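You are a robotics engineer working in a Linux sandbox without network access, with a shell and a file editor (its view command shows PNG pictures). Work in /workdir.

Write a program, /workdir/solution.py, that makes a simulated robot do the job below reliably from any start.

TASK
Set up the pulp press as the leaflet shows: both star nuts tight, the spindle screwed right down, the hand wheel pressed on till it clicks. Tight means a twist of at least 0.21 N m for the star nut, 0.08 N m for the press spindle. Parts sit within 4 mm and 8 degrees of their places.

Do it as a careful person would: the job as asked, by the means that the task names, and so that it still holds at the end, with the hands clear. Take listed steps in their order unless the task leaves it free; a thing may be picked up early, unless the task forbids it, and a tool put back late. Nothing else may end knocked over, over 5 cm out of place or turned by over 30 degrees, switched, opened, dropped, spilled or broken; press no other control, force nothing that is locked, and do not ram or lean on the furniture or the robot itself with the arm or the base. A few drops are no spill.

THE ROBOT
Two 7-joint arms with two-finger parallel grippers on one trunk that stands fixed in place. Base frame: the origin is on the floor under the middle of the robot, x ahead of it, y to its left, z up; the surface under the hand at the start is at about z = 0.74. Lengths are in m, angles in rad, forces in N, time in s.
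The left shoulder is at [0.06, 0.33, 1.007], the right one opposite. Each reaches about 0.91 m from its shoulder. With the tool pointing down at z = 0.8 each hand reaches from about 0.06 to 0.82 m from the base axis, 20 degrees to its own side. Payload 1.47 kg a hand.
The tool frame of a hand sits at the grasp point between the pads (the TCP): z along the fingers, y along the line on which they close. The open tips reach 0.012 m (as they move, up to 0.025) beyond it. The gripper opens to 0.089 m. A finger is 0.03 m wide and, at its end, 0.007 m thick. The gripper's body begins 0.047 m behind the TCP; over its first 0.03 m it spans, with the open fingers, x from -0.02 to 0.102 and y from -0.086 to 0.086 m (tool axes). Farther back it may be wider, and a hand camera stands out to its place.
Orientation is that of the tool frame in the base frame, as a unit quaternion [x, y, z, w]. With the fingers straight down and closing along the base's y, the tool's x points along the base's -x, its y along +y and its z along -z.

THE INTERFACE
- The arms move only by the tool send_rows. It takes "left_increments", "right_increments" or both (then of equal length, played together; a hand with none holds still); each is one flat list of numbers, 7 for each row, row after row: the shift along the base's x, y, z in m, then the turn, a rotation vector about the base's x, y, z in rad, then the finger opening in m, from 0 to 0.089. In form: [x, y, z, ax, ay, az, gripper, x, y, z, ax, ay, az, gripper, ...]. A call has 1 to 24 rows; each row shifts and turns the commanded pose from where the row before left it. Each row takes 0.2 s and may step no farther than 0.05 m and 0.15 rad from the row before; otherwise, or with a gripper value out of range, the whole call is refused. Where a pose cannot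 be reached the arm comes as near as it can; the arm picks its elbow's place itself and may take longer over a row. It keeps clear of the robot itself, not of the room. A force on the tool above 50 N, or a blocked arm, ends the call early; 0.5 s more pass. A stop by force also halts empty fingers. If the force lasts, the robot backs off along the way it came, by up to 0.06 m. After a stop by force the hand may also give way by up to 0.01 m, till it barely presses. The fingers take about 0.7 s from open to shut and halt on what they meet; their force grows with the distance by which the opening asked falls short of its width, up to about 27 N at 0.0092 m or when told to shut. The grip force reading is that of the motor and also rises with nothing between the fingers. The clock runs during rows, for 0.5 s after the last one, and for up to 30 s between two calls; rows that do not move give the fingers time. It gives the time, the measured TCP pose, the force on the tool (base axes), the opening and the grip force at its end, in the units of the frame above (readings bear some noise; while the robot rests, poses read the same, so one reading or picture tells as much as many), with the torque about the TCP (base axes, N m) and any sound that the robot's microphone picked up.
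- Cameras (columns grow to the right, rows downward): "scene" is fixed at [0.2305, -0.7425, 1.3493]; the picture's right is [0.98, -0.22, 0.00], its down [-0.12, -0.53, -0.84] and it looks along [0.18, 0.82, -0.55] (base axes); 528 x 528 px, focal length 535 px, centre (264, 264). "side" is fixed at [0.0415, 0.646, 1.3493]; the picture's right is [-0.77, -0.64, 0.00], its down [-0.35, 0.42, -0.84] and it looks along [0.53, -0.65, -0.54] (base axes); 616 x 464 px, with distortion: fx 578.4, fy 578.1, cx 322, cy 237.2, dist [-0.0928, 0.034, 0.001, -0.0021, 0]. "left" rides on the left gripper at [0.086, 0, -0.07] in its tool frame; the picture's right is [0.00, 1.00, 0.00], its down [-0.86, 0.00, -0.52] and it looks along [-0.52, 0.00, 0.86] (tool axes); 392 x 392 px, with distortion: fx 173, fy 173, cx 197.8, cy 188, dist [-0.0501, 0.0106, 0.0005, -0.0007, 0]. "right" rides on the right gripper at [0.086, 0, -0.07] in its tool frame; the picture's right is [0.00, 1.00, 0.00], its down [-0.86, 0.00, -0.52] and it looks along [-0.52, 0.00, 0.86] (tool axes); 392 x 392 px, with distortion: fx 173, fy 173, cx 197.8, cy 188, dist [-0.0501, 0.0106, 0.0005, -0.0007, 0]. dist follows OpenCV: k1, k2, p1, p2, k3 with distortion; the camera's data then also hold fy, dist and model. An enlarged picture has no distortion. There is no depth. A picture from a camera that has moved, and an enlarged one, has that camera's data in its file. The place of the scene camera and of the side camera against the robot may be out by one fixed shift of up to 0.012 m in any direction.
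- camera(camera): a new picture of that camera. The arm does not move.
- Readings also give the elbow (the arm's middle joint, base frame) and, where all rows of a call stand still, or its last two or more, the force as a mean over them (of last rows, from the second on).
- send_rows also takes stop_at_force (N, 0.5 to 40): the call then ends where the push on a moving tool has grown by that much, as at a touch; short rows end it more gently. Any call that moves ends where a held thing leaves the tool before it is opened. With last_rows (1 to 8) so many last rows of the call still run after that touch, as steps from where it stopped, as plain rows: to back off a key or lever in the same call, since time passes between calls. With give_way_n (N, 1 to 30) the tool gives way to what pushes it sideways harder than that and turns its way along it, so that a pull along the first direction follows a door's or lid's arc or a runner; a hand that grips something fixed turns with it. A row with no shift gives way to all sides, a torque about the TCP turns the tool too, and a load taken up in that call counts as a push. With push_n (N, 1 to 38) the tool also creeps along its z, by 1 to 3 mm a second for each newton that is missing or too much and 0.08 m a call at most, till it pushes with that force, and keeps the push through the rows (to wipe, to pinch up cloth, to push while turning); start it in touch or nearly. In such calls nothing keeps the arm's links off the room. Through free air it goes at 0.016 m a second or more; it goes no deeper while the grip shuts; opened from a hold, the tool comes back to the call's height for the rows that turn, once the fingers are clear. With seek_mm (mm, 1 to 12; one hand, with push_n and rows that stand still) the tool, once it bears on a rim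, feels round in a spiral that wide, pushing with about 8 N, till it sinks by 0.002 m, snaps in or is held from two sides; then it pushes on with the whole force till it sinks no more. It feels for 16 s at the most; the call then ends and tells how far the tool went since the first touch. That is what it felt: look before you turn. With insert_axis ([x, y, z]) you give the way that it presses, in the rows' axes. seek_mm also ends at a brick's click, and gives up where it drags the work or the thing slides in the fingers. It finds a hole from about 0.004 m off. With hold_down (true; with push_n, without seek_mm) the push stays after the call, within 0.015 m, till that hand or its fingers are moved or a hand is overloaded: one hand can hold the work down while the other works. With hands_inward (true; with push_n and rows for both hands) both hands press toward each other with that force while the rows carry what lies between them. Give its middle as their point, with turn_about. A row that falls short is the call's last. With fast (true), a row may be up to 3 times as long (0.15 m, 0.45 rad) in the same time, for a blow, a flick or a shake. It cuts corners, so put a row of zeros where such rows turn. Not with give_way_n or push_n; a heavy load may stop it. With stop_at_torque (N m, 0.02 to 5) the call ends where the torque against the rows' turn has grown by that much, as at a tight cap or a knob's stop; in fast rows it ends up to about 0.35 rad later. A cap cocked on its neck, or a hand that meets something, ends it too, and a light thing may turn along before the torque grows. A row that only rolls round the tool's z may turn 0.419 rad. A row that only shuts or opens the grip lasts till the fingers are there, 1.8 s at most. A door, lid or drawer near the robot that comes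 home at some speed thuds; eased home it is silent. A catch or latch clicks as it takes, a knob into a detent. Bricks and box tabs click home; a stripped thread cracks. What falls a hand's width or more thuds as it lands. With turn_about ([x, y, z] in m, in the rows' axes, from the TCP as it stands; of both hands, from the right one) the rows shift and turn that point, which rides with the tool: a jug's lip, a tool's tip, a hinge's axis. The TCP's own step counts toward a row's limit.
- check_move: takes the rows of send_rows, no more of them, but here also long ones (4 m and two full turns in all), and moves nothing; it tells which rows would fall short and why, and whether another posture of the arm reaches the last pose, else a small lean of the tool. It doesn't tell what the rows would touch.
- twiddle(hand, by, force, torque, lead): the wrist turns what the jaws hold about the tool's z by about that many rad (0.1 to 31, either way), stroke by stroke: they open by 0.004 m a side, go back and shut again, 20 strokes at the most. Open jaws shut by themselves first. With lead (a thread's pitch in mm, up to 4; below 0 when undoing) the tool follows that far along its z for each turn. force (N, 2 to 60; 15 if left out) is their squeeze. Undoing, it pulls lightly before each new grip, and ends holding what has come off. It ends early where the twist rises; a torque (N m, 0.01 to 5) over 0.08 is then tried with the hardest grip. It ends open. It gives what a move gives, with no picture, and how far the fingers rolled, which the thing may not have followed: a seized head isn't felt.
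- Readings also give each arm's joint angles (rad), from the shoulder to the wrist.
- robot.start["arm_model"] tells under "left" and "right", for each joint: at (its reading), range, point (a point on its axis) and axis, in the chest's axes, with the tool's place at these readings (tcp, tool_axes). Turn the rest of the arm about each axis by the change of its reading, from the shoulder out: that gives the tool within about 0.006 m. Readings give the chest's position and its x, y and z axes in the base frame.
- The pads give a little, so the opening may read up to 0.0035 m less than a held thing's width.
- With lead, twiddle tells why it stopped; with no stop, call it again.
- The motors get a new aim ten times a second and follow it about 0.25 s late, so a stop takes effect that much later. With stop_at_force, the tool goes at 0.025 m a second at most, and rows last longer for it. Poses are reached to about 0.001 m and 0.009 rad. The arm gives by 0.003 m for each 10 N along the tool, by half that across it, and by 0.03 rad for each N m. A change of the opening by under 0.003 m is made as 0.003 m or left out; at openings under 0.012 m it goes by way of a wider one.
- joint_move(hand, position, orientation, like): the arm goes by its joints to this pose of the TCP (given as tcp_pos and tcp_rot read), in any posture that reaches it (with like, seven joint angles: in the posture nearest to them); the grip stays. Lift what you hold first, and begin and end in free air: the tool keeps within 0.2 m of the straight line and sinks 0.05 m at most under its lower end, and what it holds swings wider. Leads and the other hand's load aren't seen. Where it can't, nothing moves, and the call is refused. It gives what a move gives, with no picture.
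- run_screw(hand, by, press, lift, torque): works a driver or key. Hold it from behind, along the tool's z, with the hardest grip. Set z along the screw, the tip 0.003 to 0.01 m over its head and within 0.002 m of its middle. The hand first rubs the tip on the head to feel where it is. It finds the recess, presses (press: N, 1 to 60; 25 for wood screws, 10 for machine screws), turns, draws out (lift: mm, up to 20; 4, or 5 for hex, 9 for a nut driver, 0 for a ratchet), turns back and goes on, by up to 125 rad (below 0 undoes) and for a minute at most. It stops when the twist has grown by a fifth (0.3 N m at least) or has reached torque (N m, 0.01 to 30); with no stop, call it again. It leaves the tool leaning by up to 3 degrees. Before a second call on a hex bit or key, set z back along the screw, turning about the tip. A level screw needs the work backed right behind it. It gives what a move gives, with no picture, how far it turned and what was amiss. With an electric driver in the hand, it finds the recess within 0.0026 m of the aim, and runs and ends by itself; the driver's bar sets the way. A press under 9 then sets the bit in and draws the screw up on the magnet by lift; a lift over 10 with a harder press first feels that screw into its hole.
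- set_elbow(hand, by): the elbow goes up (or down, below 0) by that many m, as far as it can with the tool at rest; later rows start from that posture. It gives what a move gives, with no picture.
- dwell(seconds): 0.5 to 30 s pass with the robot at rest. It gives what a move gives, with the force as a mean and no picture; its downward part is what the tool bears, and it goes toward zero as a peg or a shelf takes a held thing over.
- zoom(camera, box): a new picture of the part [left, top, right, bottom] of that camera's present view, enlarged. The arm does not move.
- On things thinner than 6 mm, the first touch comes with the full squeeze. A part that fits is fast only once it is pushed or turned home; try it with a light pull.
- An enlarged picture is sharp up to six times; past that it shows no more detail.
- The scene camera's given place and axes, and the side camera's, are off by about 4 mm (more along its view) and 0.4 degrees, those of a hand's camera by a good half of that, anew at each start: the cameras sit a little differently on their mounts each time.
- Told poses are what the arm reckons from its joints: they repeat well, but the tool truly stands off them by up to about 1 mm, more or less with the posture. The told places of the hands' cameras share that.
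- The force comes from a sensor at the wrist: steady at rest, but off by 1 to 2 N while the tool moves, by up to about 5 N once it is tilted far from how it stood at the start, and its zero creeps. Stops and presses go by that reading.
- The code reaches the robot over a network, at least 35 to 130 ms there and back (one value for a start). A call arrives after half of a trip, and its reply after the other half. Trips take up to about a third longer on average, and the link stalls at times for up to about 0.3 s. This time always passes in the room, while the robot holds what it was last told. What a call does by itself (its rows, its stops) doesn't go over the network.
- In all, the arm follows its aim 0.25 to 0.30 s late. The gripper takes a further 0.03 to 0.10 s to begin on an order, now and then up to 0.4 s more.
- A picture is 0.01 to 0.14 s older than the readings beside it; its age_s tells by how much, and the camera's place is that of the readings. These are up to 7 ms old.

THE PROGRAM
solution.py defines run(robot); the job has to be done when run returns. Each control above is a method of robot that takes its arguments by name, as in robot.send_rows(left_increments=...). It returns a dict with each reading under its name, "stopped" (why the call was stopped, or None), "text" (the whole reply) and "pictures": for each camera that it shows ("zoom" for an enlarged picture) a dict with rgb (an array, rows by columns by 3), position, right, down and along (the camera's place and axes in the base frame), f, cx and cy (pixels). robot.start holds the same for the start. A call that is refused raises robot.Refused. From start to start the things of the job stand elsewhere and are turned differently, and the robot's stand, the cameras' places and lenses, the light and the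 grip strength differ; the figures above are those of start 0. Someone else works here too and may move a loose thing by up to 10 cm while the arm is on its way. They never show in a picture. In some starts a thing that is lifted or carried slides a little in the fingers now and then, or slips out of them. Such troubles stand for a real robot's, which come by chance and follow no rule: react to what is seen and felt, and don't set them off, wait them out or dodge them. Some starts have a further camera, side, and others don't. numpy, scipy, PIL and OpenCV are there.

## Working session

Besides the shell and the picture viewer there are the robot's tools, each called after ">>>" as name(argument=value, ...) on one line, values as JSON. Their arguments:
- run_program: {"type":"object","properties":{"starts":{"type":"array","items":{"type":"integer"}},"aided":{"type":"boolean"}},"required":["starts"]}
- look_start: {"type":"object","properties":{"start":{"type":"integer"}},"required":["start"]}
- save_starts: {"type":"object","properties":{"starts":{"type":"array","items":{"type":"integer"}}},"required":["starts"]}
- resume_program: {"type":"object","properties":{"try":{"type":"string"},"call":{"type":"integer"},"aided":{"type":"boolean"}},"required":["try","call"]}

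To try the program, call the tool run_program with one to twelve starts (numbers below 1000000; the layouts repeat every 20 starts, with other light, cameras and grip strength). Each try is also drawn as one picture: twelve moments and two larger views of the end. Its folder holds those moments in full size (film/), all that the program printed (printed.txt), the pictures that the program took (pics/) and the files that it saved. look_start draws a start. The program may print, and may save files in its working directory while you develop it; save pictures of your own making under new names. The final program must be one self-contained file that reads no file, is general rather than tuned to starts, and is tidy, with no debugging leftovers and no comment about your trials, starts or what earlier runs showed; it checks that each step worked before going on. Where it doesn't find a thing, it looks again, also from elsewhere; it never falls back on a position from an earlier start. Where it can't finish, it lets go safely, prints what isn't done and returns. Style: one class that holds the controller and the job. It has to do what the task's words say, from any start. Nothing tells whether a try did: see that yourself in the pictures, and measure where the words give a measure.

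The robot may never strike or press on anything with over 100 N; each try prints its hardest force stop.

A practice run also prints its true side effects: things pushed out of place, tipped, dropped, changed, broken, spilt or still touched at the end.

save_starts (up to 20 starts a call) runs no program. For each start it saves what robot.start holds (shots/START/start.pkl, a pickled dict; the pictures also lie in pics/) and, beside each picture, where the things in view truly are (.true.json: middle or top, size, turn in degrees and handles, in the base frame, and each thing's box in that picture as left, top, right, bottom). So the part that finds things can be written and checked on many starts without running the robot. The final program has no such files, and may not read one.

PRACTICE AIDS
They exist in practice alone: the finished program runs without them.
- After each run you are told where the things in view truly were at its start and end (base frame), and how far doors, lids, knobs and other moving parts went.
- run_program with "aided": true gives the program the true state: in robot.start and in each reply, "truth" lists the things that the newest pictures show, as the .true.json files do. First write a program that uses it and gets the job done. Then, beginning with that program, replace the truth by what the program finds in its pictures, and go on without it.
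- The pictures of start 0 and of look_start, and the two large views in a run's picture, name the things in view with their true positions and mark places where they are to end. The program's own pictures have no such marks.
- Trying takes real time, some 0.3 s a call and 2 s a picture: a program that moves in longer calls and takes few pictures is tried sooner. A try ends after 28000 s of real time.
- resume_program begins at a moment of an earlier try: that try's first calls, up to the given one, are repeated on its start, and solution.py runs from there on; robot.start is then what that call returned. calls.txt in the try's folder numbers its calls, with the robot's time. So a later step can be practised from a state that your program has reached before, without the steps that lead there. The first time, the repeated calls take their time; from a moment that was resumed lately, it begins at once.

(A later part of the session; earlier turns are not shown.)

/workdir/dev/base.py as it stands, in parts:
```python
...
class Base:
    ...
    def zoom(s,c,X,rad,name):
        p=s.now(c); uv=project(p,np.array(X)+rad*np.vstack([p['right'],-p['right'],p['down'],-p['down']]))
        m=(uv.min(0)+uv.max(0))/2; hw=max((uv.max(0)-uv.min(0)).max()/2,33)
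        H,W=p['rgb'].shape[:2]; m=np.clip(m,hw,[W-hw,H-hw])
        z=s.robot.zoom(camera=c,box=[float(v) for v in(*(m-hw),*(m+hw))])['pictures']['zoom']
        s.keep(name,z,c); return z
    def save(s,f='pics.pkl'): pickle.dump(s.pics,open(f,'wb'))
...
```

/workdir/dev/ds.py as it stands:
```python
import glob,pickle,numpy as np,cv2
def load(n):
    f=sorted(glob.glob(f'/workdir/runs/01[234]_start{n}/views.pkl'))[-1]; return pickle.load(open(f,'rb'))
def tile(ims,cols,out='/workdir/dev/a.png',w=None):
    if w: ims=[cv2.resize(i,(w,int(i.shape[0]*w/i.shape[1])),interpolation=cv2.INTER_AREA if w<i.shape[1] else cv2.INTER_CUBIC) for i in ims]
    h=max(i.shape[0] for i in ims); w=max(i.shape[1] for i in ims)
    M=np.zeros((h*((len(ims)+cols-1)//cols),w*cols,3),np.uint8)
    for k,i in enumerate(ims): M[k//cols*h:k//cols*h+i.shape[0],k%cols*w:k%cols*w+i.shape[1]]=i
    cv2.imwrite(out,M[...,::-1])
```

>>> run_program(starts=[40,44,45,46,49,52,54,57], aided=false)

```text
start 40: the program ran to its end; ended at 1086 s after 678 calls; force stops 0; side effects: none; picture: runs/026_start40/film.png
truly, at the start (base frame, m): press stand middle [0.484, 0.02, 0.824], turned -90.0 degrees; catch cup middle [0.387, 0.249, 0.76], turned -96.0 degrees; spouted pan middle [0.645, 0.209, 0.752], turned -96.0 degrees; pulp basket middle [0.501, 0.242, 0.77], turned -85.0 degrees; pressing plate middle [0.361, 0.164, 0.755], turned -86.0 degrees; press column middle [0.61, -0.128, 0.793], turned -90.0 degrees; press column middle [0.55, -0.128, 0.793], turned -90.0 degrees; press beam middle [0.347, -0.065, 0.749], turned 92.0 degrees; star nut middle [0.425, -0.11, 0.749], turned 92.0 degrees; star nut middle [0.353, -0.228, 0.749], turned -113.0 degrees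; press spindle middle [0.486, -0.166, 0.755], turned -119.0 degrees; hand wheel middle [0.475, -0.265, 0.748], turned 28.0 degrees; kale shot bottle middle [0.43, -0.345, 0.78], turned -95.0 degrees; ginger shot bottle middle [0.51, -0.345, 0.78], turned -85.0 degrees; peg board middle [0.55, -0.128, 0.76], turned -90.0 degrees; carrot shot bottle middle [0.43, -0.42, 0.78], turned -100.0 degrees
truly, at the end (base frame, m): press stand middle [0.484, 0.02, 0.824], turned -90.0 degrees; catch cup middle [0.428, 0.02, 0.765], turned 53.0 degrees; spouted pan middle [0.499, 0.019, 0.802], turned -89.0 degrees; pulp basket middle [0.515, 0.02, 0.824], turned -23.0 degrees; pressing plate middle [0.514, 0.02, 0.849], turned 96.0 degrees; press column middle [0.514, -0.053, 0.833], turned 16.0 degrees; press column middle [0.513, 0.093, 0.833], turned 46.0 degrees; press beam middle [0.514, 0.02, 0.885], turned -90.0 degrees; star nut middle [0.513, 0.093, 0.901], turned 156.0 degrees; star nut middle [0.514, -0.053, 0.901], turned -51.0 degrees; press spindle middle [0.514, 0.02, 0.898], turned -69.0 degrees; hand wheel middle [0.514, 0.02, 0.927], turned 73.0 degrees; carrot shot bottle middle [0.43, -0.42, 0.78], turned -100.0 degrees; kale shot bottle middle [0.43, -0.345, 0.78], turned -95.0 degrees; pear shot bottle middle [0.51, -0.42, 0.78], turned -90.0 degrees; ginger shot bottle middle [0.51, -0.345, 0.78], turned -85.0 degrees
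The press is set up.

start 44: the program ran to its end; ended at 1184 s after 765 calls; force stops 0; side effects: none; picture: runs/026_start44/film.png
truly, at the start (base frame, m): press stand middle [0.497, 0.005, 0.824], turned 178.0 degrees; catch cup middle [0.282, 0.26, 0.76], turned -84.0 degrees; spouted pan middle [0.577, 0.202, 0.752], turned 170.0 degrees; pulp basket middle [0.434, 0.187, 0.77], turned -59.0 degrees; pressing plate middle [0.319, 0.159, 0.755], turned -84.0 degrees; press column middle [0.592, -0.194, 0.793], turned -99.0 degrees; press column middle [0.532, -0.184, 0.793], turned -99.0 degrees; press beam middle [0.301, -0.035, 0.749], turned -82.0 degrees; star nut middle [0.402, -0.165, 0.749], turned -133.0 degrees; star nut middle [0.334, -0.179, 0.749], turned 67.0 degrees; press spindle middle [0.473, -0.175, 0.783], turned 81.0 degrees; hand wheel middle [0.323, -0.262, 0.748], turned 45.0 degrees; ginger shot bottle middle [0.46, -0.345, 0.78], turned -85.0 degrees; kale shot bottle middle [0.38, -0.345, 0.78], turned -95.0 degrees; beet shot bottle middle [0.54, -0.345, 0.78], turned -75.0 degrees; pear shot bottle middle [0.46, -0.42, 0.78], turned -90.0 degrees
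truly, at the end (base frame, m): press stand middle [0.497, 0.005, 0.824], turned 178.0 degrees; catch cup middle [0.499, 0.062, 0.765], turned 20.0 degrees; spouted pan middle [0.497, -0.01, 0.802], turned 179.0 degrees; pulp basket middle [0.498, -0.025, 0.824], turned -16.0 degrees; pressing plate middle [0.497, -0.025, 0.849], turned 4.0 degrees; press column middle [0.423, -0.021, 0.833], turned 57.0 degrees; press column middle [0.569, -0.027, 0.833], turned -133.0 degrees; press beam middle [0.496, -0.024, 0.885], turned -2.0 degrees; star nut middle [0.569, -0.027, 0.901], turned 20.0 degrees; star nut middle [0.423, -0.021, 0.901], turned 7.0 degrees; press spindle middle [0.496, -0.024, 0.898], turned 33.0 degrees; hand wheel middle [0.496, -0.024, 0.927], turned -92.0 degrees; carrot shot bottle middle [0.38, -0.42, 0.78], turned -100.0 degrees; kale shot bottle middle [0.38, -0.345, 0.78], turned -95.0 degrees; pear shot bottle middle [0.46, -0.42, 0.78], turned -90.0 degrees; ginger shot bottle middle [0.46, -0.345, 0.78], turned -85.0 degrees
pan: the left hand did not get there (stopped in row 5 (left hand): the held thing left the tool; the commanded pose is now the measured one)
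pan: the left hand does not hold the part
column: the right hand did not get there (stopped in row 5 (right hand): the held thing left the tool; the commanded pose is now the measured one)
beam: the left hand did not get there (stopped in row 6 (left hand): the held thing left the tool; the commanded pose is now the measured one)
beam: the left hand did not get there (stopped in row 4 (left hand): the held thing left the tool; the commanded pose is now the measured one)
The press is set up.

start 45: the program ran to its end; ended at 1076 s after 673 calls; force stops 0; side effects: none; picture: runs/026_start45/film.png
truly, at the start (base frame, m): press stand middle [0.432, 0.012, 0.824], turned 79.0 degrees; catch cup middle [0.307, 0.251, 0.76], turned 9.0 degrees; spouted pan middle [0.613, -0.003, 0.752], turned -174.0 degrees; pulp basket middle [0.566, 0.197, 0.77], turned -135.0 degrees; pressing plate middle [0.406, 0.196, 0.755], turned 105.0 degrees; press column middle [0.575, -0.145, 0.793], turned -90.0 degrees; press column middle [0.515, -0.145, 0.793], turned -90.0 degrees; press beam middle [0.281, -0.006, 0.749], turned -78.0 degrees; star nut middle [0.313, -0.136, 0.749], turned 104.0 degrees; star nut middle [0.392, -0.283, 0.749], turned -38.0 degrees; press spindle middle [0.403, -0.088, 0.752], turned -80.0 degrees; hand wheel middle [0.478, -0.232, 0.748], turned 18.0 degrees; kale shot bottle middle [0.38, -0.345, 0.78], turned -95.0 degrees; ginger shot bottle middle [0.46, -0.345, 0.78], turned -85.0 degrees; peg board middle [0.515, -0.145, 0.76], turned -90.0 degrees; beet shot bottle middle [0.54, -0.345, 0.78], turned -75.0 degrees
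truly, at the end (base frame, m): press stand middle [0.431, 0.012, 0.824], turned 79.0 degrees; catch cup middle [0.488, 0.001, 0.765], turned 13.0 degrees; spouted pan middle [0.416, 0.015, 0.802], turned 80.0 degrees; pulp basket middle [0.401, 0.017, 0.824], turned -101.0 degrees; pressing plate middle [0.401, 0.018, 0.849], turned 155.0 degrees; press column middle [0.387, -0.054, 0.833], turned 35.0 degrees; press column middle [0.416, 0.089, 0.833], turned 5.0 degrees; press beam middle [0.402, 0.019, 0.885], turned -101.0 degrees; star nut middle [0.388, -0.053, 0.901], turned 50.0 degrees; star nut middle [0.416, 0.09, 0.901], turned -124.0 degrees; press spindle middle [0.402, 0.019, 0.898], turned 116.0 degrees; hand wheel middle [0.402, 0.019, 0.927], turned 7.0 degrees; carrot shot bottle middle [0.38, -0.42, 0.78], turned -100.0 degrees; kale shot bottle middle [0.38, -0.345, 0.78], turned -95.0 degrees; pear shot bottle middle [0.46, -0.42, 0.78], turned -90.0 degrees; ginger shot bottle middle [0.46, -0.345, 0.78], turned -85.0 degrees
The press is set up.

start 46: the program ran to its end; ended at 1720 s after 1039 calls; force stops 0; side effects: none; picture: runs/026_start46/film.png
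truly, at the start (base frame, m): press stand middle [0.686, 0.025, 0.824], turned -160.0 degrees; catch cup middle [0.465, 0.265, 0.76], turned -98.0 degrees; spouted pan middle [0.744, 0.235, 0.752], turned 61.0 degrees; pulp basket middle [0.574, 0.25, 0.77], turned -106.0 degrees; pressing plate middle [0.507, 0.082, 0.755], turned -88.0 degrees; press column middle [0.742, -0.164, 0.793], turned -76.0 degrees; press column middle [0.684, -0.178, 0.793], turned -76.0 degrees; press beam middle [0.422, -0.023, 0.749], turned -97.0 degrees; star nut middle [0.532, -0.145, 0.749], turned 112.0 degrees; star nut middle [0.471, -0.203, 0.749], turned 156.0 degrees; press spindle middle [0.61, -0.212, 0.762], turned 64.0 degrees; hand wheel middle [0.55, -0.225, 0.748], turned 90.0 degrees; kale shot bottle middle [0.53, -0.345, 0.78], turned -95.0 degrees; ginger shot bottle middle [0.61, -0.345, 0.78], turned -85.0 degrees; carrot shot bottle middle [0.53, -0.42, 0.78], turned -100.0 degrees; peg board middle [0.684, -0.178, 0.76], turned -76.0 degrees
truly, at the end (base frame, m): press stand middle [0.686, 0.026, 0.824], turned -160.0 degrees; catch cup middle [0.666, 0.078, 0.765], turned -68.0 degrees; spouted pan middle [0.691, 0.012, 0.802], turned -159.0 degrees; pulp basket middle [0.697, -0.002, 0.824], turned 169.0 degrees; pressing plate middle [0.697, -0.002, 0.849], turned -132.0 degrees; press column middle [0.764, 0.024, 0.833], turned -70.0 degrees; press column middle [0.627, -0.027, 0.833], turned -55.0 degrees; press beam middle [0.696, -0.002, 0.885], turned 20.0 degrees; star nut middle [0.765, 0.024, 0.901], turned 163.0 degrees; star nut middle [0.628, -0.027, 0.901], turned -179.0 degrees; press spindle middle [0.696, -0.002, 0.898], turned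 -172.0 degrees; hand wheel middle [0.696, -0.002, 0.927], turned 64.0 degrees; carrot shot bottle middle [0.53, -0.42, 0.78], turned -100.0 degrees; kale shot bottle middle [0.53, -0.345, 0.78], turned -95.0 degrees
cup: the left hand does not hold the part
nut: the left hand cannot reach [0.76 0.02 1.  ]
The press is set up.

start 49: the program ran to its end; ended at 1225 s after 812 calls; force stops 0; side effects: none; picture: runs/026_start49/film.png
truly, at the start (base frame, m): press stand middle [0.54, 0.017, 0.824], turned -87.0 degrees; catch cup middle [0.369, 0.266, 0.76], turned 6.0 degrees; spouted pan middle [0.626, 0.211, 0.752], turned -176.0 degrees; pulp basket middle [0.453, 0.195, 0.77], turned -95.0 degrees; pressing plate middle [0.352, 0.169, 0.755], turned -97.0 degrees; press column middle [0.669, -0.196, 0.793], turned -112.0 degrees; press column middle [0.613, -0.174, 0.793], turned -112.0 degrees; press beam middle [0.33, -0.078, 0.749], turned -92.0 degrees; star nut middle [0.401, -0.04, 0.749], turned 120.0 degrees; star nut middle [0.346, -0.212, 0.749], turned -93.0 degrees; press spindle middle [0.558, -0.151, 0.783], turned 68.0 degrees; hand wheel middle [0.461, -0.221, 0.748], turned 16.0 degrees; kale shot bottle middle [0.43, -0.345, 0.78], turned -95.0 degrees; ginger shot bottle middle [0.51, -0.345, 0.78], turned -85.0 degrees; beet shot bottle middle [0.59, -0.345, 0.78], turned -75.0 degrees; peg board middle [0.613, -0.174, 0.76], turned -112.0 degrees
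truly, at the end (base frame, m): press stand middle [0.539, 0.016, 0.824], turned -88.0 degrees; catch cup middle [0.483, 0.014, 0.765], turned 81.0 degrees; spouted pan middle [0.554, 0.017, 0.802], turned -87.0 degrees; pulp basket middle [0.569, 0.018, 0.824], turned -32.0 degrees; pressing plate middle [0.57, 0.018, 0.849], turned -64.0 degrees; press column middle [0.57, -0.055, 0.833], turned -141.0 degrees; press column middle [0.565, 0.09, 0.833], turned -51.0 degrees; press beam middle [0.568, 0.018, 0.885], turned -88.0 degrees; star nut middle [0.566, 0.09, 0.901], turned 160.0 degrees; star nut middle [0.57, -0.056, 0.901], turned -35.0 degrees; press spindle middle [0.568, 0.018, 0.898], turned -67.0 degrees; hand wheel middle [0.568, 0.018, 0.927], turned 93.0 degrees; carrot shot bottle middle [0.43, -0.42, 0.78], turned -100.0 degrees; kale shot bottle middle [0.43, -0.345, 0.78], turned -95.0 degrees; pear shot bottle middle [0.51, -0.42, 0.78], turned -90.0 degrees; ginger shot bottle middle [0.51, -0.345, 0.78], turned -85.0 degrees
pan: the pan does not sit as it should
pan: the pan does not sit as it should
beam: the beam does not go down
The press is set up.

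start 52: the program ran to its end; ended at 1071 s after 711 calls; force stops 0; side effects: none; picture: runs/026_start52/film.png
truly, at the start (base frame, m): press stand middle [0.408, -0.005, 0.824], turned -90.0 degrees; catch cup middle [0.235, 0.256, 0.76], turned -92.0 degrees; spouted pan middle [0.541, 0.188, 0.752], turned -50.0 degrees; pulp basket middle [0.355, 0.22, 0.77], turned -90.0 degrees; pressing plate middle [0.25, 0.16, 0.755], turned -93.0 degrees; press column middle [0.546, -0.176, 0.793], turned -99.0 degrees; press column middle [0.487, -0.167, 0.793], turned -99.0 degrees; press beam middle [0.249, -0.002, 0.749], turned -87.0 degrees; star nut middle [0.312, -0.16, 0.749], turned 96.0 degrees; star nut middle [0.341, -0.264, 0.749], turned 67.0 degrees; press spindle middle [0.395, -0.192, 0.753], turned -125.0 degrees; hand wheel middle [0.232, -0.252, 0.748], turned 87.0 degrees; ginger shot bottle middle [0.41, -0.345, 0.78], turned -85.0 degrees; kale shot bottle middle [0.33, -0.345, 0.78], turned -95.0 degrees; beet shot bottle middle [0.49, -0.345, 0.78], turned -75.0 degrees; peg board middle [0.487, -0.167, 0.76], turned -99.0 degrees
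truly, at the end (base frame, m): press stand middle [0.408, -0.006, 0.824], turned -90.0 degrees; catch cup middle [0.351, -0.006, 0.765], turned 150.0 degrees; spouted pan middle [0.423, -0.006, 0.802], turned -90.0 degrees; pulp basket middle [0.439, -0.006, 0.824], turned 103.0 degrees; pressing plate middle [0.44, -0.005, 0.849], turned 175.0 degrees; press column middle [0.437, 0.068, 0.833], turned 165.0 degrees; press column middle [0.437, -0.079, 0.833], turned -15.0 degrees; press beam middle [0.438, -0.006, 0.885], turned -90.0 degrees; star nut middle [0.437, 0.067, 0.901], turned -147.0 degrees; star nut middle [0.438, -0.079, 0.901], turned 41.0 degrees; press spindle middle [0.438, -0.006, 0.898], turned 160.0 degrees; hand wheel middle [0.438, -0.006, 0.927], turned 12.0 degrees; carrot shot bottle middle [0.33, -0.42, 0.78], turned -100.0 degrees; kale shot bottle middle [0.33, -0.345, 0.78], turned -95.0 degrees; pear shot bottle middle [0.41, -0.42, 0.78], turned -90.0 degrees; ginger shot bottle middle [0.41, -0.345, 0.78], turned -85.0 degrees
The press is set up.

start 54: the program ran to its end; ended at 546 s after 369 calls; force stops 0; side effects: none; picture: runs/026_start54/film.png
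truly, at the start (base frame, m): press stand middle [0.495, 0.104, 0.824], turned -176.0 degrees; catch cup middle [0.278, 0.353, 0.76], turned -92.0 degrees; spouted pan middle [0.574, 0.319, 0.752], turned 104.0 degrees; pulp basket middle [0.427, 0.281, 0.77], turned -111.0 degrees; pressing plate middle [0.3, 0.256, 0.755], turned -89.0 degrees; press column middle [0.616, -0.11, 0.793], turned -110.0 degrees; press column middle [0.56, -0.09, 0.793], turned -110.0 degrees; press beam middle [0.299, 0.096, 0.749], turned -98.0 degrees; star nut middle [0.378, -0.055, 0.749], turned 92.0 degrees; star nut middle [0.277, -0.115, 0.749], turned -26.0 degrees; press spindle middle [0.431, -0.121, 0.752], turned 28.0 degrees; hand wheel middle [0.402, -0.158, 0.748], turned -59.0 degrees; ginger shot bottle middle [0.46, -0.245, 0.78], turned -85.0 degrees; kale shot bottle middle [0.38, -0.245, 0.78], turned -95.0 degrees; beet shot bottle middle [0.54, -0.245, 0.78], turned -75.0 degrees; peg board middle [0.56, -0.09, 0.76], turned -110.0 degrees
truly, at the end (base frame, m): press stand middle [0.495, 0.104, 0.824], turned -176.0 degrees; catch cup middle [0.49, 0.161, 0.765], turned 32.0 degrees; spouted pan middle [0.496, 0.089, 0.802], turned -174.0 degrees; pulp basket middle [0.498, 0.073, 0.824], turned -106.0 degrees; pressing plate middle [0.497, 0.071, 0.849], turned -24.0 degrees; press column middle [0.57, 0.08, 0.833], turned -93.0 degrees; press column middle [0.424, 0.069, 0.833], turned 45.0 degrees; press beam middle [0.362, 0.083, 0.749], turned -98.0 degrees; star nut middle [0.378, -0.055, 0.749], turned 92.0 degrees; star nut middle [0.277, -0.115, 0.749], turned -26.0 degrees; press spindle middle [0.431, -0.121, 0.752], turned 28.0 degrees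; hand wheel middle [0.402, -0.158, 0.748], turned -59.0 degrees; carrot shot bottle middle [0.38, -0.32, 0.78], turned -100.0 degrees; shot rack middle [0.47, -0.48, 0.757], turned -90.0 degrees; kale shot bottle middle [0.38, -0.245, 0.78], turned -95.0 degrees; pear shot bottle middle [0.46, -0.32, 0.78], turned -90.0 degrees
beam: the left hand does not hold the part
beam: the beam cannot be brought to its place
beam: the beam cannot be brought to its place
beam: the beam cannot be brought to its place
beam: the beam cannot be brought to its place
beam: the beam cannot be brought to its place
beam: the beam cannot be brought to its place
beam: the beam cannot be brought to its place
beam: the beam cannot be brought to its place
beam: the beam cannot be brought to its place
Not done: beam, nut, nut, spindle, wheel

start 57: the program ran to its end; ended at 1034 s after 764 calls; force stops 0; side effects: none; picture: runs/026_start57/film.png
truly, at the start (base frame, m): press stand middle [0.447, 0.139, 0.824], turned 21.0 degrees; catch cup middle [0.261, 0.372, 0.76], turned -87.0 degrees; spouted pan middle [0.541, 0.371, 0.752], turned 115.0 degrees; pulp basket middle [0.362, 0.321, 0.77], turned 19.0 degrees; pressing plate middle [0.246, 0.273, 0.755], turned -102.0 degrees; press column middle [0.541, -0.029, 0.793], turned -63.0 degrees; press column middle [0.487, -0.056, 0.793], turned -63.0 degrees; press beam middle [0.247, 0.094, 0.749], turned 106.0 degrees; star nut middle [0.327, -0.08, 0.749], turned 166.0 degrees; star nut middle [0.229, -0.098, 0.749], turned 74.0 degrees; press spindle middle [0.458, -0.092, 0.762], turned 172.0 degrees; hand wheel middle [0.345, -0.164, 0.748], turned 92.0 degrees; peg board middle [0.487, -0.056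, 0.76], turned -63.0 degrees; ginger shot bottle middle [0.41, -0.245, 0.78], turned -85.0 degrees; kale shot bottle middle [0.33, -0.245, 0.78], turned -95.0 degrees; beet shot bottle middle [0.49, -0.245, 0.78], turned -75.0 degrees
truly, at the end (base frame, m): press stand middle [0.447, 0.139, 0.824], turned 21.0 degrees; catch cup middle [0.468, 0.087, 0.765], turned 67.0 degrees; spouted pan middle [0.441, 0.152, 0.802], turned 19.0 degrees; pulp basket middle [0.437, 0.166, 0.824], turned -154.0 degrees; pressing plate middle [0.438, 0.167, 0.849], turned -37.0 degrees; press column middle [0.369, 0.14, 0.833], turned 152.0 degrees; press column middle [0.505, 0.192, 0.833], turned -72.0 degrees; press beam middle [0.437, 0.166, 0.885], turned -159.0 degrees; star nut middle [0.422, 0.188, 0.865], turned 83.0 degrees; star nut middle [0.505, 0.191, 0.901], turned 60.0 degrees; press spindle middle [0.458, -0.092, 0.762], turned 172.0 degrees; hand wheel middle [0.345, -0.164, 0.748], turned 92.0 degrees; carrot shot bottle middle [0.33, -0.32, 0.78], turned -100.0 degrees; shot rack middle [0.42, -0.48, 0.757], turned -90.0 degrees; pear shot bottle middle [0.41, -0.32, 0.78], turned -90.0 degrees; kale shot bottle middle [0.33, -0.245, 0.78], turned -95.0 degrees
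nut: the nut does not sit as it should
nut: the nut is not where it seemed to be
nut: the nut is not to be seen
nut: the nut is not to be seen
nut: the nut is not to be seen
nut: the nut is not to be seen
nut: the nut is not to be seen
nut: the nut is not to be seen
nut: the nut is not to be seen
nut: the nut is not to be seen
Not done: nut, spindle, wheel
```

```bash
cd /workdir; ls runs/026_start57/pics | wc -l; ls runs/026_start57/pics | grep png | tr '\n' ' '; echo; sed -n '430,500p' runs/026_start57/calls.txt | cut -c1-220
```

```text
412
000_left.png 000_right.png 000_scene.png 000_side.png 006_zoom.png 007_zoom.png 012_zoom.png 013_zoom.png 017_zoom.png 018_zoom.png 023_zoom.png 024_zoom.png 031_zoom.png 032_zoom.png 037_zoom.png 038_zoom.png 042_zoom.png 044_zoom.png 048_zoom.png 049_zoom.png 054_zoom.png 059_zoom.png 065_zoom.png 070_zoom.png 078_zoom.png 083_zoom.png 089_zoom.png 093_zoom.png 101_zoom.png 115_zoom.png 116_zoom.png 123_zoom.png 129_zoom.png 135_zoom.png 146_zoom.png 147_zoom.png 154_zoom.png 159_zoom.png 165_zoom.png 179_zoom.png 180_zoom.png 186_zoom.png 192_zoom.png 197_zoom.png 208_zoom.png 209_zoom.png 216_zoom.png 221_zoom.png 227_zoom.png 237_zoom.png 238_zoom.png 246_zoom.png 252_zoom.png 257_zoom.png 269_zoom.png 270_zoom.png 278_zoom.png 283_zoom.png 288_zoom.png 299_zoom.png 300_zoom.png 310_zoom.png 315_zoom.png 320_zoom.png 331_zoom.png 332_zoom.png 338_zoom.png 344_zoom.png 349_zoom.png 429_zoom.png 440_zoom.png 441_zoom.png 447_zoom.png 452_zoom.png 457_zoom.png 462_zoom.png 468_zoom.png 472_zoom.png 477_zoom.png 478_zoom.png 482_zoom.png 483_zoom.png 487_zoom.png 488_zoom.png 492_zoom.png 493_zoom.png 499_zoom.png 500_zoom.png 504_zoom.png 505_zoom.png 509_zoom.png 510_zoom.png 514_zoom.png 515_zoom.png 520_zoom.png 521_zoom.png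 525_zoom.png 526_zoom.png 530_zoom.png 531_zoom.png 536_zoom.png 537_zoom.png 542_zoom.png 543_zoom.png 547_zoom.png 548_zoom.png 552_zoom.png 553_zoom.png 557_zoom.png 558_zoom.png 563_zoom.png 564_zoom.png 569_zoom.png 570_zoom.png 574_zoom.png 575_zoom.png 579_zoom.png 580_zoom.png 585_zoom.png 586_zoom.png 590_zoom.png 591_zoom.png 595_zoom.png 596_zoom.png 600_zoom.png 601_zoom.png 607_zoom.png 608_zoom.png 612_zoom.png 613_zoom.png 617_zoom.png 618_zoom.png 622_zoom.png 623_zoom.png 628_zoom.png 629_zoom.png 633_zoom.png 634_zoom.png 638_zoom.png 639_zoom.png 643_zoom.png 644_zoom.png 650_zoom.png 651_zoom.png 655_zoom.png 656_zoom.png 660_zoom.png 661_zoom.png 665_zoom.png 666_zoom.png 671_zoom.png 672_zoom.png 676_zoom.png 677_zoom.png 681_zoom.png 682_zoom.png 686_zoom.png 687_zoom.png 693_zoom.png 694_zoom.png 698_zoom.png 699_zoom.png 703_zoom.png 704_zoom.png 708_zoom.png 709_zoom.png 714_zoom.png 715_zoom.png 719_zoom.png 720_zoom.png 724_zoom.png 725_zoom.png 729_zoom.png 730_zoom.png 736_zoom.png 737_zoom.png 741_zoom.png 742_zoom.png 746_zoom.png 747_zoom.png 751_zoom.png 752_zoom.png 757_zoom.png 758_zoom.png 762_zoom.png 763_zoom.png 767_zoom.png 768_zoom.png 772_zoom.png 773_zoom.png 778_zoom.png 779_zoom.png 784_zoom.png 785_zoom.png 789_zoom.png 790_zoom.png 794_zoom.png 795_zoom.png 800_zoom.png 801_zoom.png 805_zoom.png 806_zoom.png 810_zoom.png 811_zoom.png 815_zoom.png 816_zoom.png 
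430 668.7 s send_rows
431 669.6 s send_rows
432 669.7 s zoom
433 669.9 s zoom
434 672.3 s joint_move
435 674.0 s send_rows
436 674.8 s send_rows
437 675.1 s zoom
438 675.3 s zoom
439 677.4 s joint_move
440 679.0 s send_rows
441 679.9 s send_rows
442 680.0 s zoom
443 680.2 s zoom
444 681.8 s joint_move
445 682.7 s send_rows
446 683.6 s send_rows
447 683.7 s zoom
448 683.9 s zoom
449 689.4 s joint_move
450 692.7 s joint_move
451 693.6 s send_rows
452 694.4 s send_rows
453 694.6 s zoom
454 694.7 s zoom
455 696.5 s joint_move
456 697.4 s send_rows
457 698.3 s send_rows
458 698.4 s zoom
459 698.6 s zoom
460 700.7 s joint_move
461 702.3 s send_rows
462 703.2 s send_rows
463 703.3 s zoom
464 703.5 s zoom
465 705.1 s joint_move
466 706.0 s send_rows
467 706.9 s send_rows
468 707.0 s zoom
469 707.2 s zoom
470 712.5 s joint_move
471 716.0 s joint_move
472 716.9 s send_rows
473 717.8 s send_rows
474 717.9 s zoom
475 718.0 s zoom
476 720.0 s joint_move
477 720.8 s send_rows
478 721.7 s send_rows
479 721.9 s zoom
480 722.0 s zoom
481 723.5 s joint_move
482 724.4 s send_rows
483 725.2 s send_rows
484 725.4 s zoom
485 725.5 s zoom
486 727.2 s joint_move
487 728.1 s send_rows
488 729.0 s send_rows
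489 729.1 s zoom
490 729.3 s zoom
491 734.6 s joint_move
492 738.1 s joint_move
493 739.0 s send_rows
494 739.9 s send_rows
495 740.0 s zoom
496 740.1 s zoom
497 742.0 s joint_move
498 742.8 s send_rows
499 743.7 s send_rows
500 743.8 s zoom
```

View /workdir/runs/026_start57/film.png

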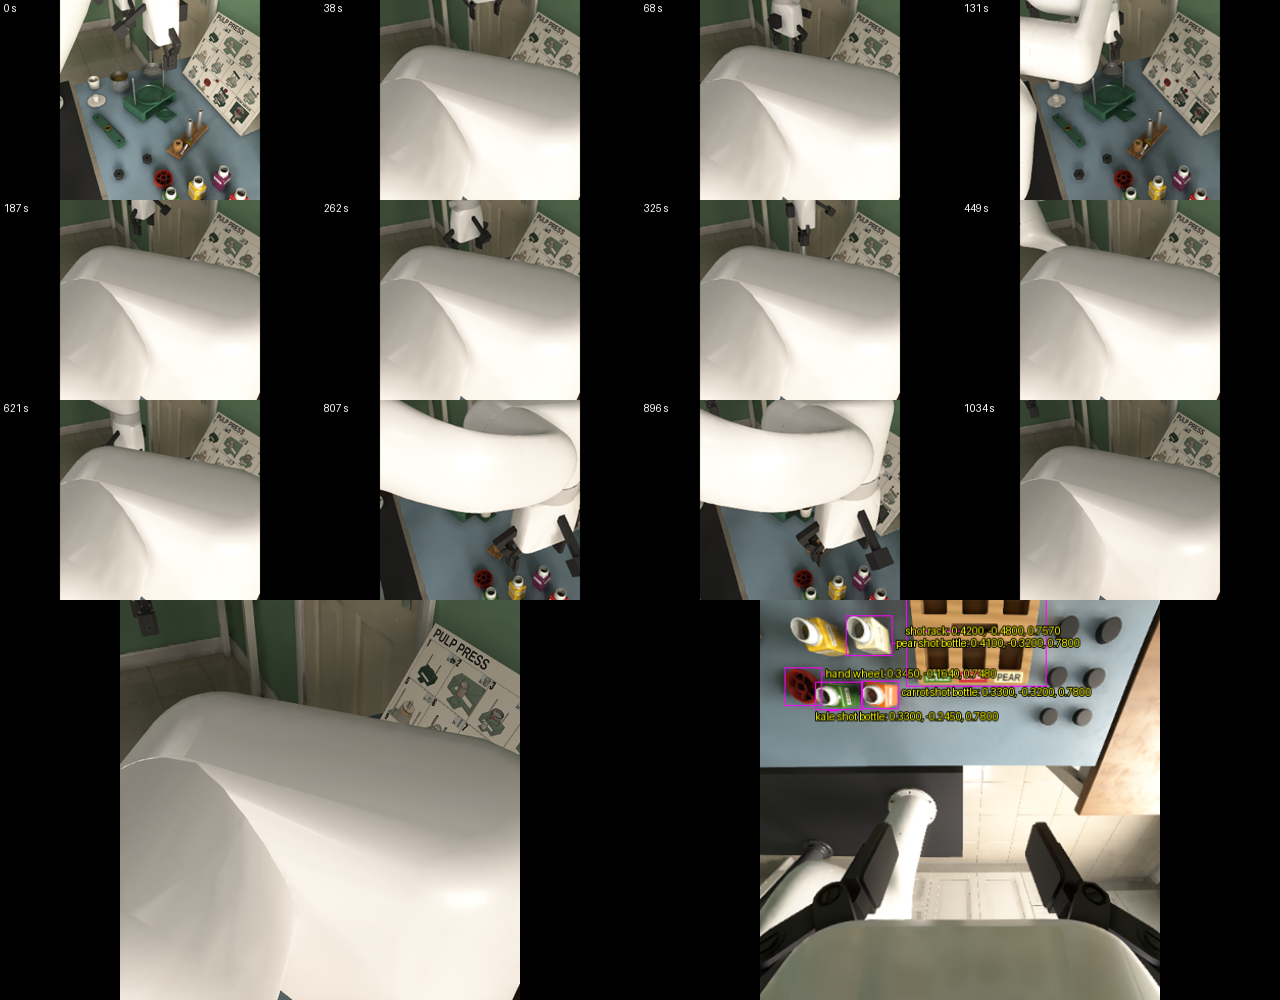

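```bash
cd /workdir && sed -n '395,421p' runs/026_start57/calls.txt | tr '\n' ';'; cat dev/m.py; cd runs/026_start57/pics; python ../../../dev/m.py 4 390 429_zoom.png 440_zoom.png 441_zoom.png 447_zoom.png 452_zoom.png 457_zoom.png 462_zoom.png 468_zoom.png
```

```text
395 622.3 s send_rows;396 622.5 s zoom;397 622.6 s zoom;398 623.8 s send_rows;399 624.7 s send_rows;400 626.8 s send_rows;401 627.9 s send_rows;402 629.2 s send_rows;403 629.3 s zoom;404 630.2 s send_rows;405 633.4 s joint_move;406 634.8 s send_rows;407 635.7 s send_rows;408 635.8 s zoom;409 637.5 s send_rows;410 639.9 s joint_move;411 640.8 s send_rows;412 641.6 s send_rows;413 641.8 s zoom;414 642.7 s send_rows;415 646.7 s joint_move;416 647.5 s send_rows;417 648.4 s send_rows;418 648.5 s zoom;419 649.5 s send_rows;420 652.6 s joint_move;421 653.5 s send_rows;import sys,glob,cv2; sys.path.insert(0,'/workdir/dev')
from ds import tile
fs=[f for a in sys.argv[3:] for f in sorted(glob.glob(a))]
tile([cv2.imread(f)[...,::-1] for f in fs],int(sys.argv[1]),w=int(sys.argv[2]))
```

View /workdir/dev/a.png

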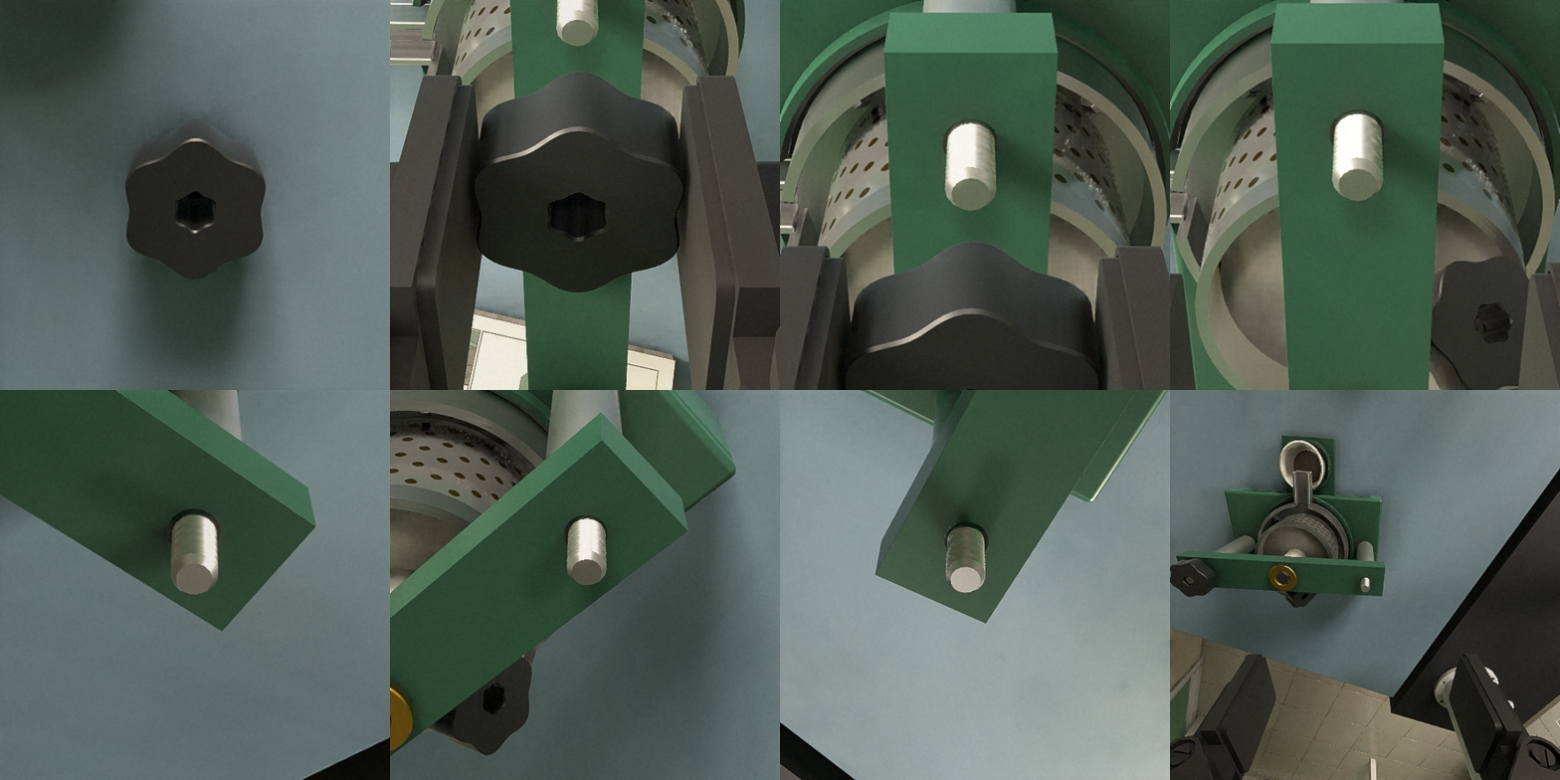

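```bash
cd /workdir && cat > dev/probe.py <<'E'
import numpy as np
from PIL import Image
def run(robot):
    s=robot.start
    for h in ('left','right'):
        print(h,s[h+'_tcp_pos'],s[h+'_tcp_rot'],s[h+'_force'],s[h+'_gripper_width'])
    print(s['text'][:600])
    for h in ('left','right','scene'):
        r=robot.camera(camera=h)
        for t in r.get('truth',[]):
            if 'nut' in t['name'] or 'beam' in t['name']: print(h,t)
E
cp dev/probe.py solution.py; sed -n '286,310p' runs/026_start57/calls.txt | tr '\n' ';'; cat runs/026_start57/pics/440_zoom.json
```

```text
286 449.1 s send_rows;287 450.7 s send_rows;288 452.5 s send_rows;289 454.4 s send_rows;290 459.1 s send_rows;291 460.0 s send_rows;292 460.8 s send_rows;293 461.0 s zoom;294 461.1 s zoom;295 462.4 s send_rows;296 463.2 s send_rows;297 465.5 s send_rows;298 466.6 s send_rows;299 467.9 s send_rows;300 468.0 s zoom;301 468.9 s send_rows;302 472.1 s joint_move;303 473.5 s send_rows;304 474.4 s send_rows;305 474.6 s zoom;306 475.6 s send_rows;307 481.3 s joint_move;308 482.7 s send_rows;309 483.5 s send_rows;310 483.6 s zoom;{"position": [0.2882, 0.1096, 1.0363], "right": [-0.3552, 0.9347, 0.0083], "down": [0.8029, 0.3005, 0.5149], "along": [0.4788, 0.1895, -0.8572], "f": 848.7, "cx": 197.4, "cy": 2.1, "age_s": 0.022}
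```

>>> resume_program(try="026_start57", call=400, aided=true)

```text
start 57: the program ran to its end; ended at 627 s after 3 calls; force stops 0; side effects: press nut is still touched; picture: runs/027_start57/film.png
truly, at the start (base frame, m): press stand middle [0.447, 0.139, 0.824], turned 21.0 degrees; catch cup middle [0.261, 0.372, 0.76], turned -87.0 degrees; spouted pan middle [0.541, 0.371, 0.752], turned 115.0 degrees; pulp basket middle [0.362, 0.321, 0.77], turned 19.0 degrees; pressing plate middle [0.246, 0.273, 0.755], turned -102.0 degrees; press column middle [0.541, -0.029, 0.793], turned -63.0 degrees; press column middle [0.487, -0.056, 0.793], turned -63.0 degrees; press beam middle [0.247, 0.094, 0.749], turned 106.0 degrees; star nut middle [0.327, -0.08, 0.749], turned 166.0 degrees; star nut middle [0.229, -0.098, 0.749], turned 74.0 degrees; press spindle middle [0.458, -0.092, 0.762], turned 172.0 degrees; hand wheel middle [0.345, -0.164, 0.748], turned 92.0 degrees; peg board middle [0.487, -0.056, 0.76], turned -63.0 degrees; ginger shot bottle middle [0.41, -0.245, 0.78], turned -85.0 degrees; kale shot bottle middle [0.33, -0.245, 0.78], turned -95.0 degrees; beet shot bottle middle [0.49, -0.245, 0.78], turned -75.0 degrees
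truly, at the end (base frame, m): press stand middle [0.447, 0.139, 0.824], turned 21.0 degrees; catch cup middle [0.468, 0.087, 0.765], turned 67.0 degrees; spouted pan middle [0.441, 0.152, 0.802], turned 19.0 degrees; pulp basket middle [0.437, 0.166, 0.824], turned -154.0 degrees; pressing plate middle [0.438, 0.167, 0.849], turned -37.0 degrees; press column middle [0.369, 0.14, 0.833], turned 152.0 degrees; press column middle [0.505, 0.192, 0.833], turned -72.0 degrees; press beam middle [0.437, 0.166, 0.885], turned -159.0 degrees; star nut middle [0.369, 0.139, 0.911], turned 110.0 degrees; star nut middle [0.505, 0.191, 0.901], turned 60.0 degrees; press spindle middle [0.458, -0.092, 0.762], turned 172.0 degrees; hand wheel middle [0.345, -0.164, 0.748], turned 92.0 degrees; peg board middle [0.487, -0.056, 0.76], turned -63.0 degrees; carrot shot bottle middle [0.33, -0.32, 0.78], turned -100.0 degrees; shot rack middle [0.42, -0.48, 0.757], turned -90.0 degrees; pear shot bottle middle [0.41, -0.32, 0.78], turned -90.0 degrees
left [0.3687, 0.1396, 0.9284] [-0.178, 0.984, 0.004, 0.009] [-1.2, 0.5, -0.1] 0.0307
right [0.2497, -0.46, 1.0499] [1.0, 0.001, 0.001, -0.001] [-0.7, 0.3, -0.3] 0.0888
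time_s: 626.8
left_tcp_pos: [0.3687, 0.1396, 0.9284]
left_tcp_rot: [-0.178, 0.984, 0.004, 0.009]
left_force: [-1.2, 0.5, -0.1]
left_wrist_torque: [0.09, 0.01, -0.02]
left_gripper_width: 0.0307
left_finger_force: 16.8
left_joint angles: [0.819, -0.332, -0.244, 2.482, -0.117, 0.977, -2.131]
left_elbow: [0.0371, 0.3731, 1.301]
right_tcp_pos: [0.2497, -0.46, 1.0499]
right_tcp_rot: [1.0, 0.001, 0.001, -0.001]
right_force: [-0.7, 0.3, -0.3]
right_wrist_torque: [-0.03, -0.07, 0.02]
right_gripper_width: 0.0888
right_finger_force: 0.0
right_joint angles: [-0.592, -0.876, -0.007, 2.492, -0.003, 1.525, -
left {'name': 'press beam', 'centre': [0.437, 0.166, 0.885], 'size': [0.18, 0.028, 0.019], 'yaw': -159.0, 'tilt': 0, 'foot_top_z': [0.876, 0.895]}
left {'name': 'star nut', 'centre': [0.369, 0.14, 0.911], 'size': [0.031, 0.031, 0.018], 'yaw': 110.0, 'tilt': 0, 'foot_top_z': [0.902, 0.92]}
left {'name': 'star nut', 'centre': [0.505, 0.191, 0.901], 'size': [0.031, 0.031, 0.018], 'yaw': 60.0, 'tilt': 0, 'foot_top_z': [0.892, 0.91]}
right {'name': 'press beam', 'centre': [0.437, 0.166, 0.885], 'size': [0.18, 0.028, 0.019], 'yaw': -159.0, 'tilt': 0, 'foot_top_z': [0.876, 0.895]}
right {'name': 'star nut', 'centre': [0.369, 0.14, 0.911], 'size': [0.031, 0.031, 0.018], 'yaw': 110.0, 'tilt': 0, 'foot_top_z': [0.902, 0.92]}
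right {'name': 'star nut', 'centre': [0.505, 0.191, 0.901], 'size': [0.031, 0.031, 0.018], 'yaw': 60.0, 'tilt': 0, 'foot_top_z': [0.892, 0.91]}
scene {'name': 'press beam', 'centre': [0.437, 0.166, 0.885], 'size': [0.18, 0.028, 0.019], 'yaw': -159.0, 'tilt': 0, 'foot_top_z': [0.876, 0.895]}
scene {'name': 'star nut', 'centre': [0.369, 0.14, 0.911], 'size': [0.031, 0.031, 0.018], 'yaw': 110.0, 'tilt': 0, 'foot_top_z': [0.902, 0.92]}
scene {'name': 'star nut', 'centre': [0.505, 0.191, 0.901], 'size': [0.031, 0.031, 0.018], 'yaw': 60.0, 'tilt': 0, 'foot_top_z': [0.892, 0.91]}
```

```bash
cd /workdir && cat > dev/probe.py <<'E'
import numpy as np
def run(robot):
    def show(tag,r):
        print(tag,r['left_tcp_pos'],r['left_force'],r['left_gripper_width'],[l for l in r['text'].split('\n') if l.startswith(('heard','stopped'))])
        r=robot.camera(camera='left')
        for t in r.get('truth',[]):
            if 'nut' in t['name'] and t['centre'][0]<.5: print('   ',t['centre'],t['yaw'],t['tilt'])
    show('open',robot.send_rows(left_increments=[0,0,0,0,0,0,.041]))
    show('up',robot.send_rows(left_increments=[0,0,.04/3,0,0,0,.041]*3))
E
cp dev/probe.py solution.py
```

```text
(no output)
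```

>>> resume_program(try="026_start57", call=400, aided=true)

```text
start 57: the program ran to its end; ended at 630 s after 4 calls; force stops 0; side effects: none; picture: runs/028_start57/film.png
truly, at the start (base frame, m): press stand middle [0.447, 0.139, 0.824], turned 21.0 degrees; catch cup middle [0.261, 0.372, 0.76], turned -87.0 degrees; spouted pan middle [0.541, 0.371, 0.752], turned 115.0 degrees; pulp basket middle [0.362, 0.321, 0.77], turned 19.0 degrees; pressing plate middle [0.246, 0.273, 0.755], turned -102.0 degrees; press column middle [0.541, -0.029, 0.793], turned -63.0 degrees; press column middle [0.487, -0.056, 0.793], turned -63.0 degrees; press beam middle [0.247, 0.094, 0.749], turned 106.0 degrees; star nut middle [0.327, -0.08, 0.749], turned 166.0 degrees; star nut middle [0.229, -0.098, 0.749], turned 74.0 degrees; press spindle middle [0.458, -0.092, 0.762], turned 172.0 degrees; hand wheel middle [0.345, -0.164, 0.748], turned 92.0 degrees; peg board middle [0.487, -0.056, 0.76], turned -63.0 degrees; ginger shot bottle middle [0.41, -0.245, 0.78], turned -85.0 degrees; kale shot bottle middle [0.33, -0.245, 0.78], turned -95.0 degrees; beet shot bottle middle [0.49, -0.245, 0.78], turned -75.0 degrees
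truly, at the end (base frame, m): press stand middle [0.447, 0.139, 0.824], turned 21.0 degrees; catch cup middle [0.468, 0.087, 0.765], turned 67.0 degrees; spouted pan middle [0.441, 0.152, 0.802], turned 19.0 degrees; pulp basket middle [0.437, 0.166, 0.824], turned -154.0 degrees; pressing plate middle [0.438, 0.167, 0.849], turned -37.0 degrees; press column middle [0.369, 0.14, 0.833], turned 152.0 degrees; press column middle [0.505, 0.192, 0.833], turned -72.0 degrees; press beam middle [0.437, 0.166, 0.885], turned -159.0 degrees; star nut middle [0.422, 0.188, 0.865], turned 83.0 degrees; star nut middle [0.505, 0.191, 0.901], turned 60.0 degrees; press spindle middle [0.458, -0.092, 0.762], turned 172.0 degrees; hand wheel middle [0.345, -0.164, 0.748], turned 92.0 degrees; peg board middle [0.487, -0.056, 0.76], turned -63.0 degrees; carrot shot bottle middle [0.33, -0.32, 0.78], turned -100.0 degrees; shot rack middle [0.42, -0.48, 0.757], turned -90.0 degrees; pear shot bottle middle [0.41, -0.32, 0.78], turned -90.0 degrees
open [0.369, 0.1396, 0.9294] [-0.4, 0.1, 0.0] 0.0413 []
    [0.422, 0.188, 0.865] 83.0 53
up [0.3685, 0.1398, 0.9688] [0.1, -0.1, 0.1] 0.0413 []
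    [0.422, 0.188, 0.865] 83.0 53
```

```bash
cd /workdir && cat > dev/probe.py <<'E'
import numpy as np
from PIL import Image
def run(robot):
    def show(tag,r):
        print(tag,r['left_tcp_pos'],r['left_force'],r['left_wrist_torque'],r['left_gripper_width'],[l[:50] for l in r['text'].split('\n') if l.startswith(('heard','stopped'))],end=' ')
        r=robot.zoom(camera='left',box=[140,160,256,276])
        Image.fromarray(r['pictures']['zoom']['rgb']).save(f'p_{tag}.png')
        print([(t['centre'],t['yaw'],t['tilt']) for t in r.get('truth',[]) if 'nut' in t['name'] and t['centre'][0]<.5])
    show('0wait',robot.dwell(seconds=2))
    for i in range(5):
        show(f'{i+1}down',robot.send_rows(left_increments=[0,0,-.0012,0,0,0,.025]))
    show('7open',robot.send_rows(left_increments=[0,0,0,0,0,0,.041]))
    show('8up',robot.send_rows(left_increments=[0,0,.04/3,0,0,0,.041]*3))
E
cp dev/probe.py solution.py
```

```text
(no output)
```

>>> resume_program(try="026_start57", call=400, aided=true)

```text
start 57: the program ran to its end; ended at 639 s after 16 calls; force stops 0; side effects: none; picture: runs/029_start57/film.png
truly, at the start (base frame, m): press stand middle [0.447, 0.139, 0.824], turned 21.0 degrees; catch cup middle [0.261, 0.372, 0.76], turned -87.0 degrees; spouted pan middle [0.541, 0.371, 0.752], turned 115.0 degrees; pulp basket middle [0.362, 0.321, 0.77], turned 19.0 degrees; pressing plate middle [0.246, 0.273, 0.755], turned -102.0 degrees; press column middle [0.541, -0.029, 0.793], turned -63.0 degrees; press column middle [0.487, -0.056, 0.793], turned -63.0 degrees; press beam middle [0.247, 0.094, 0.749], turned 106.0 degrees; star nut middle [0.327, -0.08, 0.749], turned 166.0 degrees; star nut middle [0.229, -0.098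, 0.749], turned 74.0 degrees; press spindle middle [0.458, -0.092, 0.762], turned 172.0 degrees; hand wheel middle [0.345, -0.164, 0.748], turned 92.0 degrees; peg board middle [0.487, -0.056, 0.76], turned -63.0 degrees; ginger shot bottle middle [0.41, -0.245, 0.78], turned -85.0 degrees; kale shot bottle middle [0.33, -0.245, 0.78], turned -95.0 degrees; beet shot bottle middle [0.49, -0.245, 0.78], turned -75.0 degrees
truly, at the end (base frame, m): press stand middle [0.447, 0.139, 0.824], turned 21.0 degrees; catch cup middle [0.468, 0.087, 0.765], turned 67.0 degrees; spouted pan middle [0.441, 0.152, 0.802], turned 19.0 degrees; pulp basket middle [0.437, 0.166, 0.824], turned -154.0 degrees; pressing plate middle [0.438, 0.167, 0.849], turned -37.0 degrees; press column middle [0.369, 0.14, 0.833], turned 153.0 degrees; press column middle [0.505, 0.192, 0.833], turned -72.0 degrees; press beam middle [0.437, 0.166, 0.885], turned -159.0 degrees; star nut middle [0.369, 0.14, 0.908], turned 110.0 degrees; star nut middle [0.505, 0.191, 0.901], turned 61.0 degrees; press spindle middle [0.458, -0.092, 0.762], turned 172.0 degrees; hand wheel middle [0.345, -0.164, 0.748], turned 92.0 degrees; peg board middle [0.487, -0.056, 0.76], turned -63.0 degrees; carrot shot bottle middle [0.33, -0.32, 0.78], turned -100.0 degrees; shot rack middle [0.42, -0.48, 0.757], turned -90.0 degrees; pear shot bottle middle [0.41, -0.32, 0.78], turned -90.0 degrees
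0wait [0.3687, 0.1395, 0.9289] [-0.1, -0.1, -0.3] [0.01, -0.02, -0.01] 0.0307 [] [([0.369, 0.14, 0.911], 110.0, 0)]
1down [0.3688, 0.1397, 0.9277] [0.4, 0.2, -0.3] [-0.02, 0.05, -0.01] 0.0307 [] [([0.369, 0.14, 0.909], 110.0, 0)]
2down [0.3687, 0.1396, 0.9268] [0.2, -0.1, 0.0] [0.01, 0.02, -0.01] 0.0307 [] [([0.369, 0.14, 0.908], 110.0, 0)]
3down [0.3687, 0.1396, 0.9268] [-0.6, 0.6, 2.5] [0.03, 0.06, -0.02] 0.0307 [] [([0.369, 0.14, 0.908], 110.0, 0)]
4down [0.3687, 0.1396, 0.9268] [-1.3, 1.2, 4.7] [0.03, 0.08, -0.02] 0.0307 [] [([0.369, 0.14, 0.908], 110.0, 0)]
5down [0.3687, 0.1395, 0.9268] [-3.1, 2.4, 8.7] [0.1, 0.12, -0.01] 0.0307 [] [([0.369, 0.14, 0.908], 110.0, 0)]
7open [0.3686, 0.1396, 0.9268] [0.3, 0.1, -0.2] [-0.01, 0.04, -0.01] 0.0413 [] [([0.369, 0.14, 0.908], 110.0, 0)]
8up [0.3687, 0.1399, 0.9633] [0.4, 0.1, 0.1] [-0.01, 0.06, -0.01] 0.0413 [] [([0.369, 0.14, 0.908], 110.0, 0)]
```

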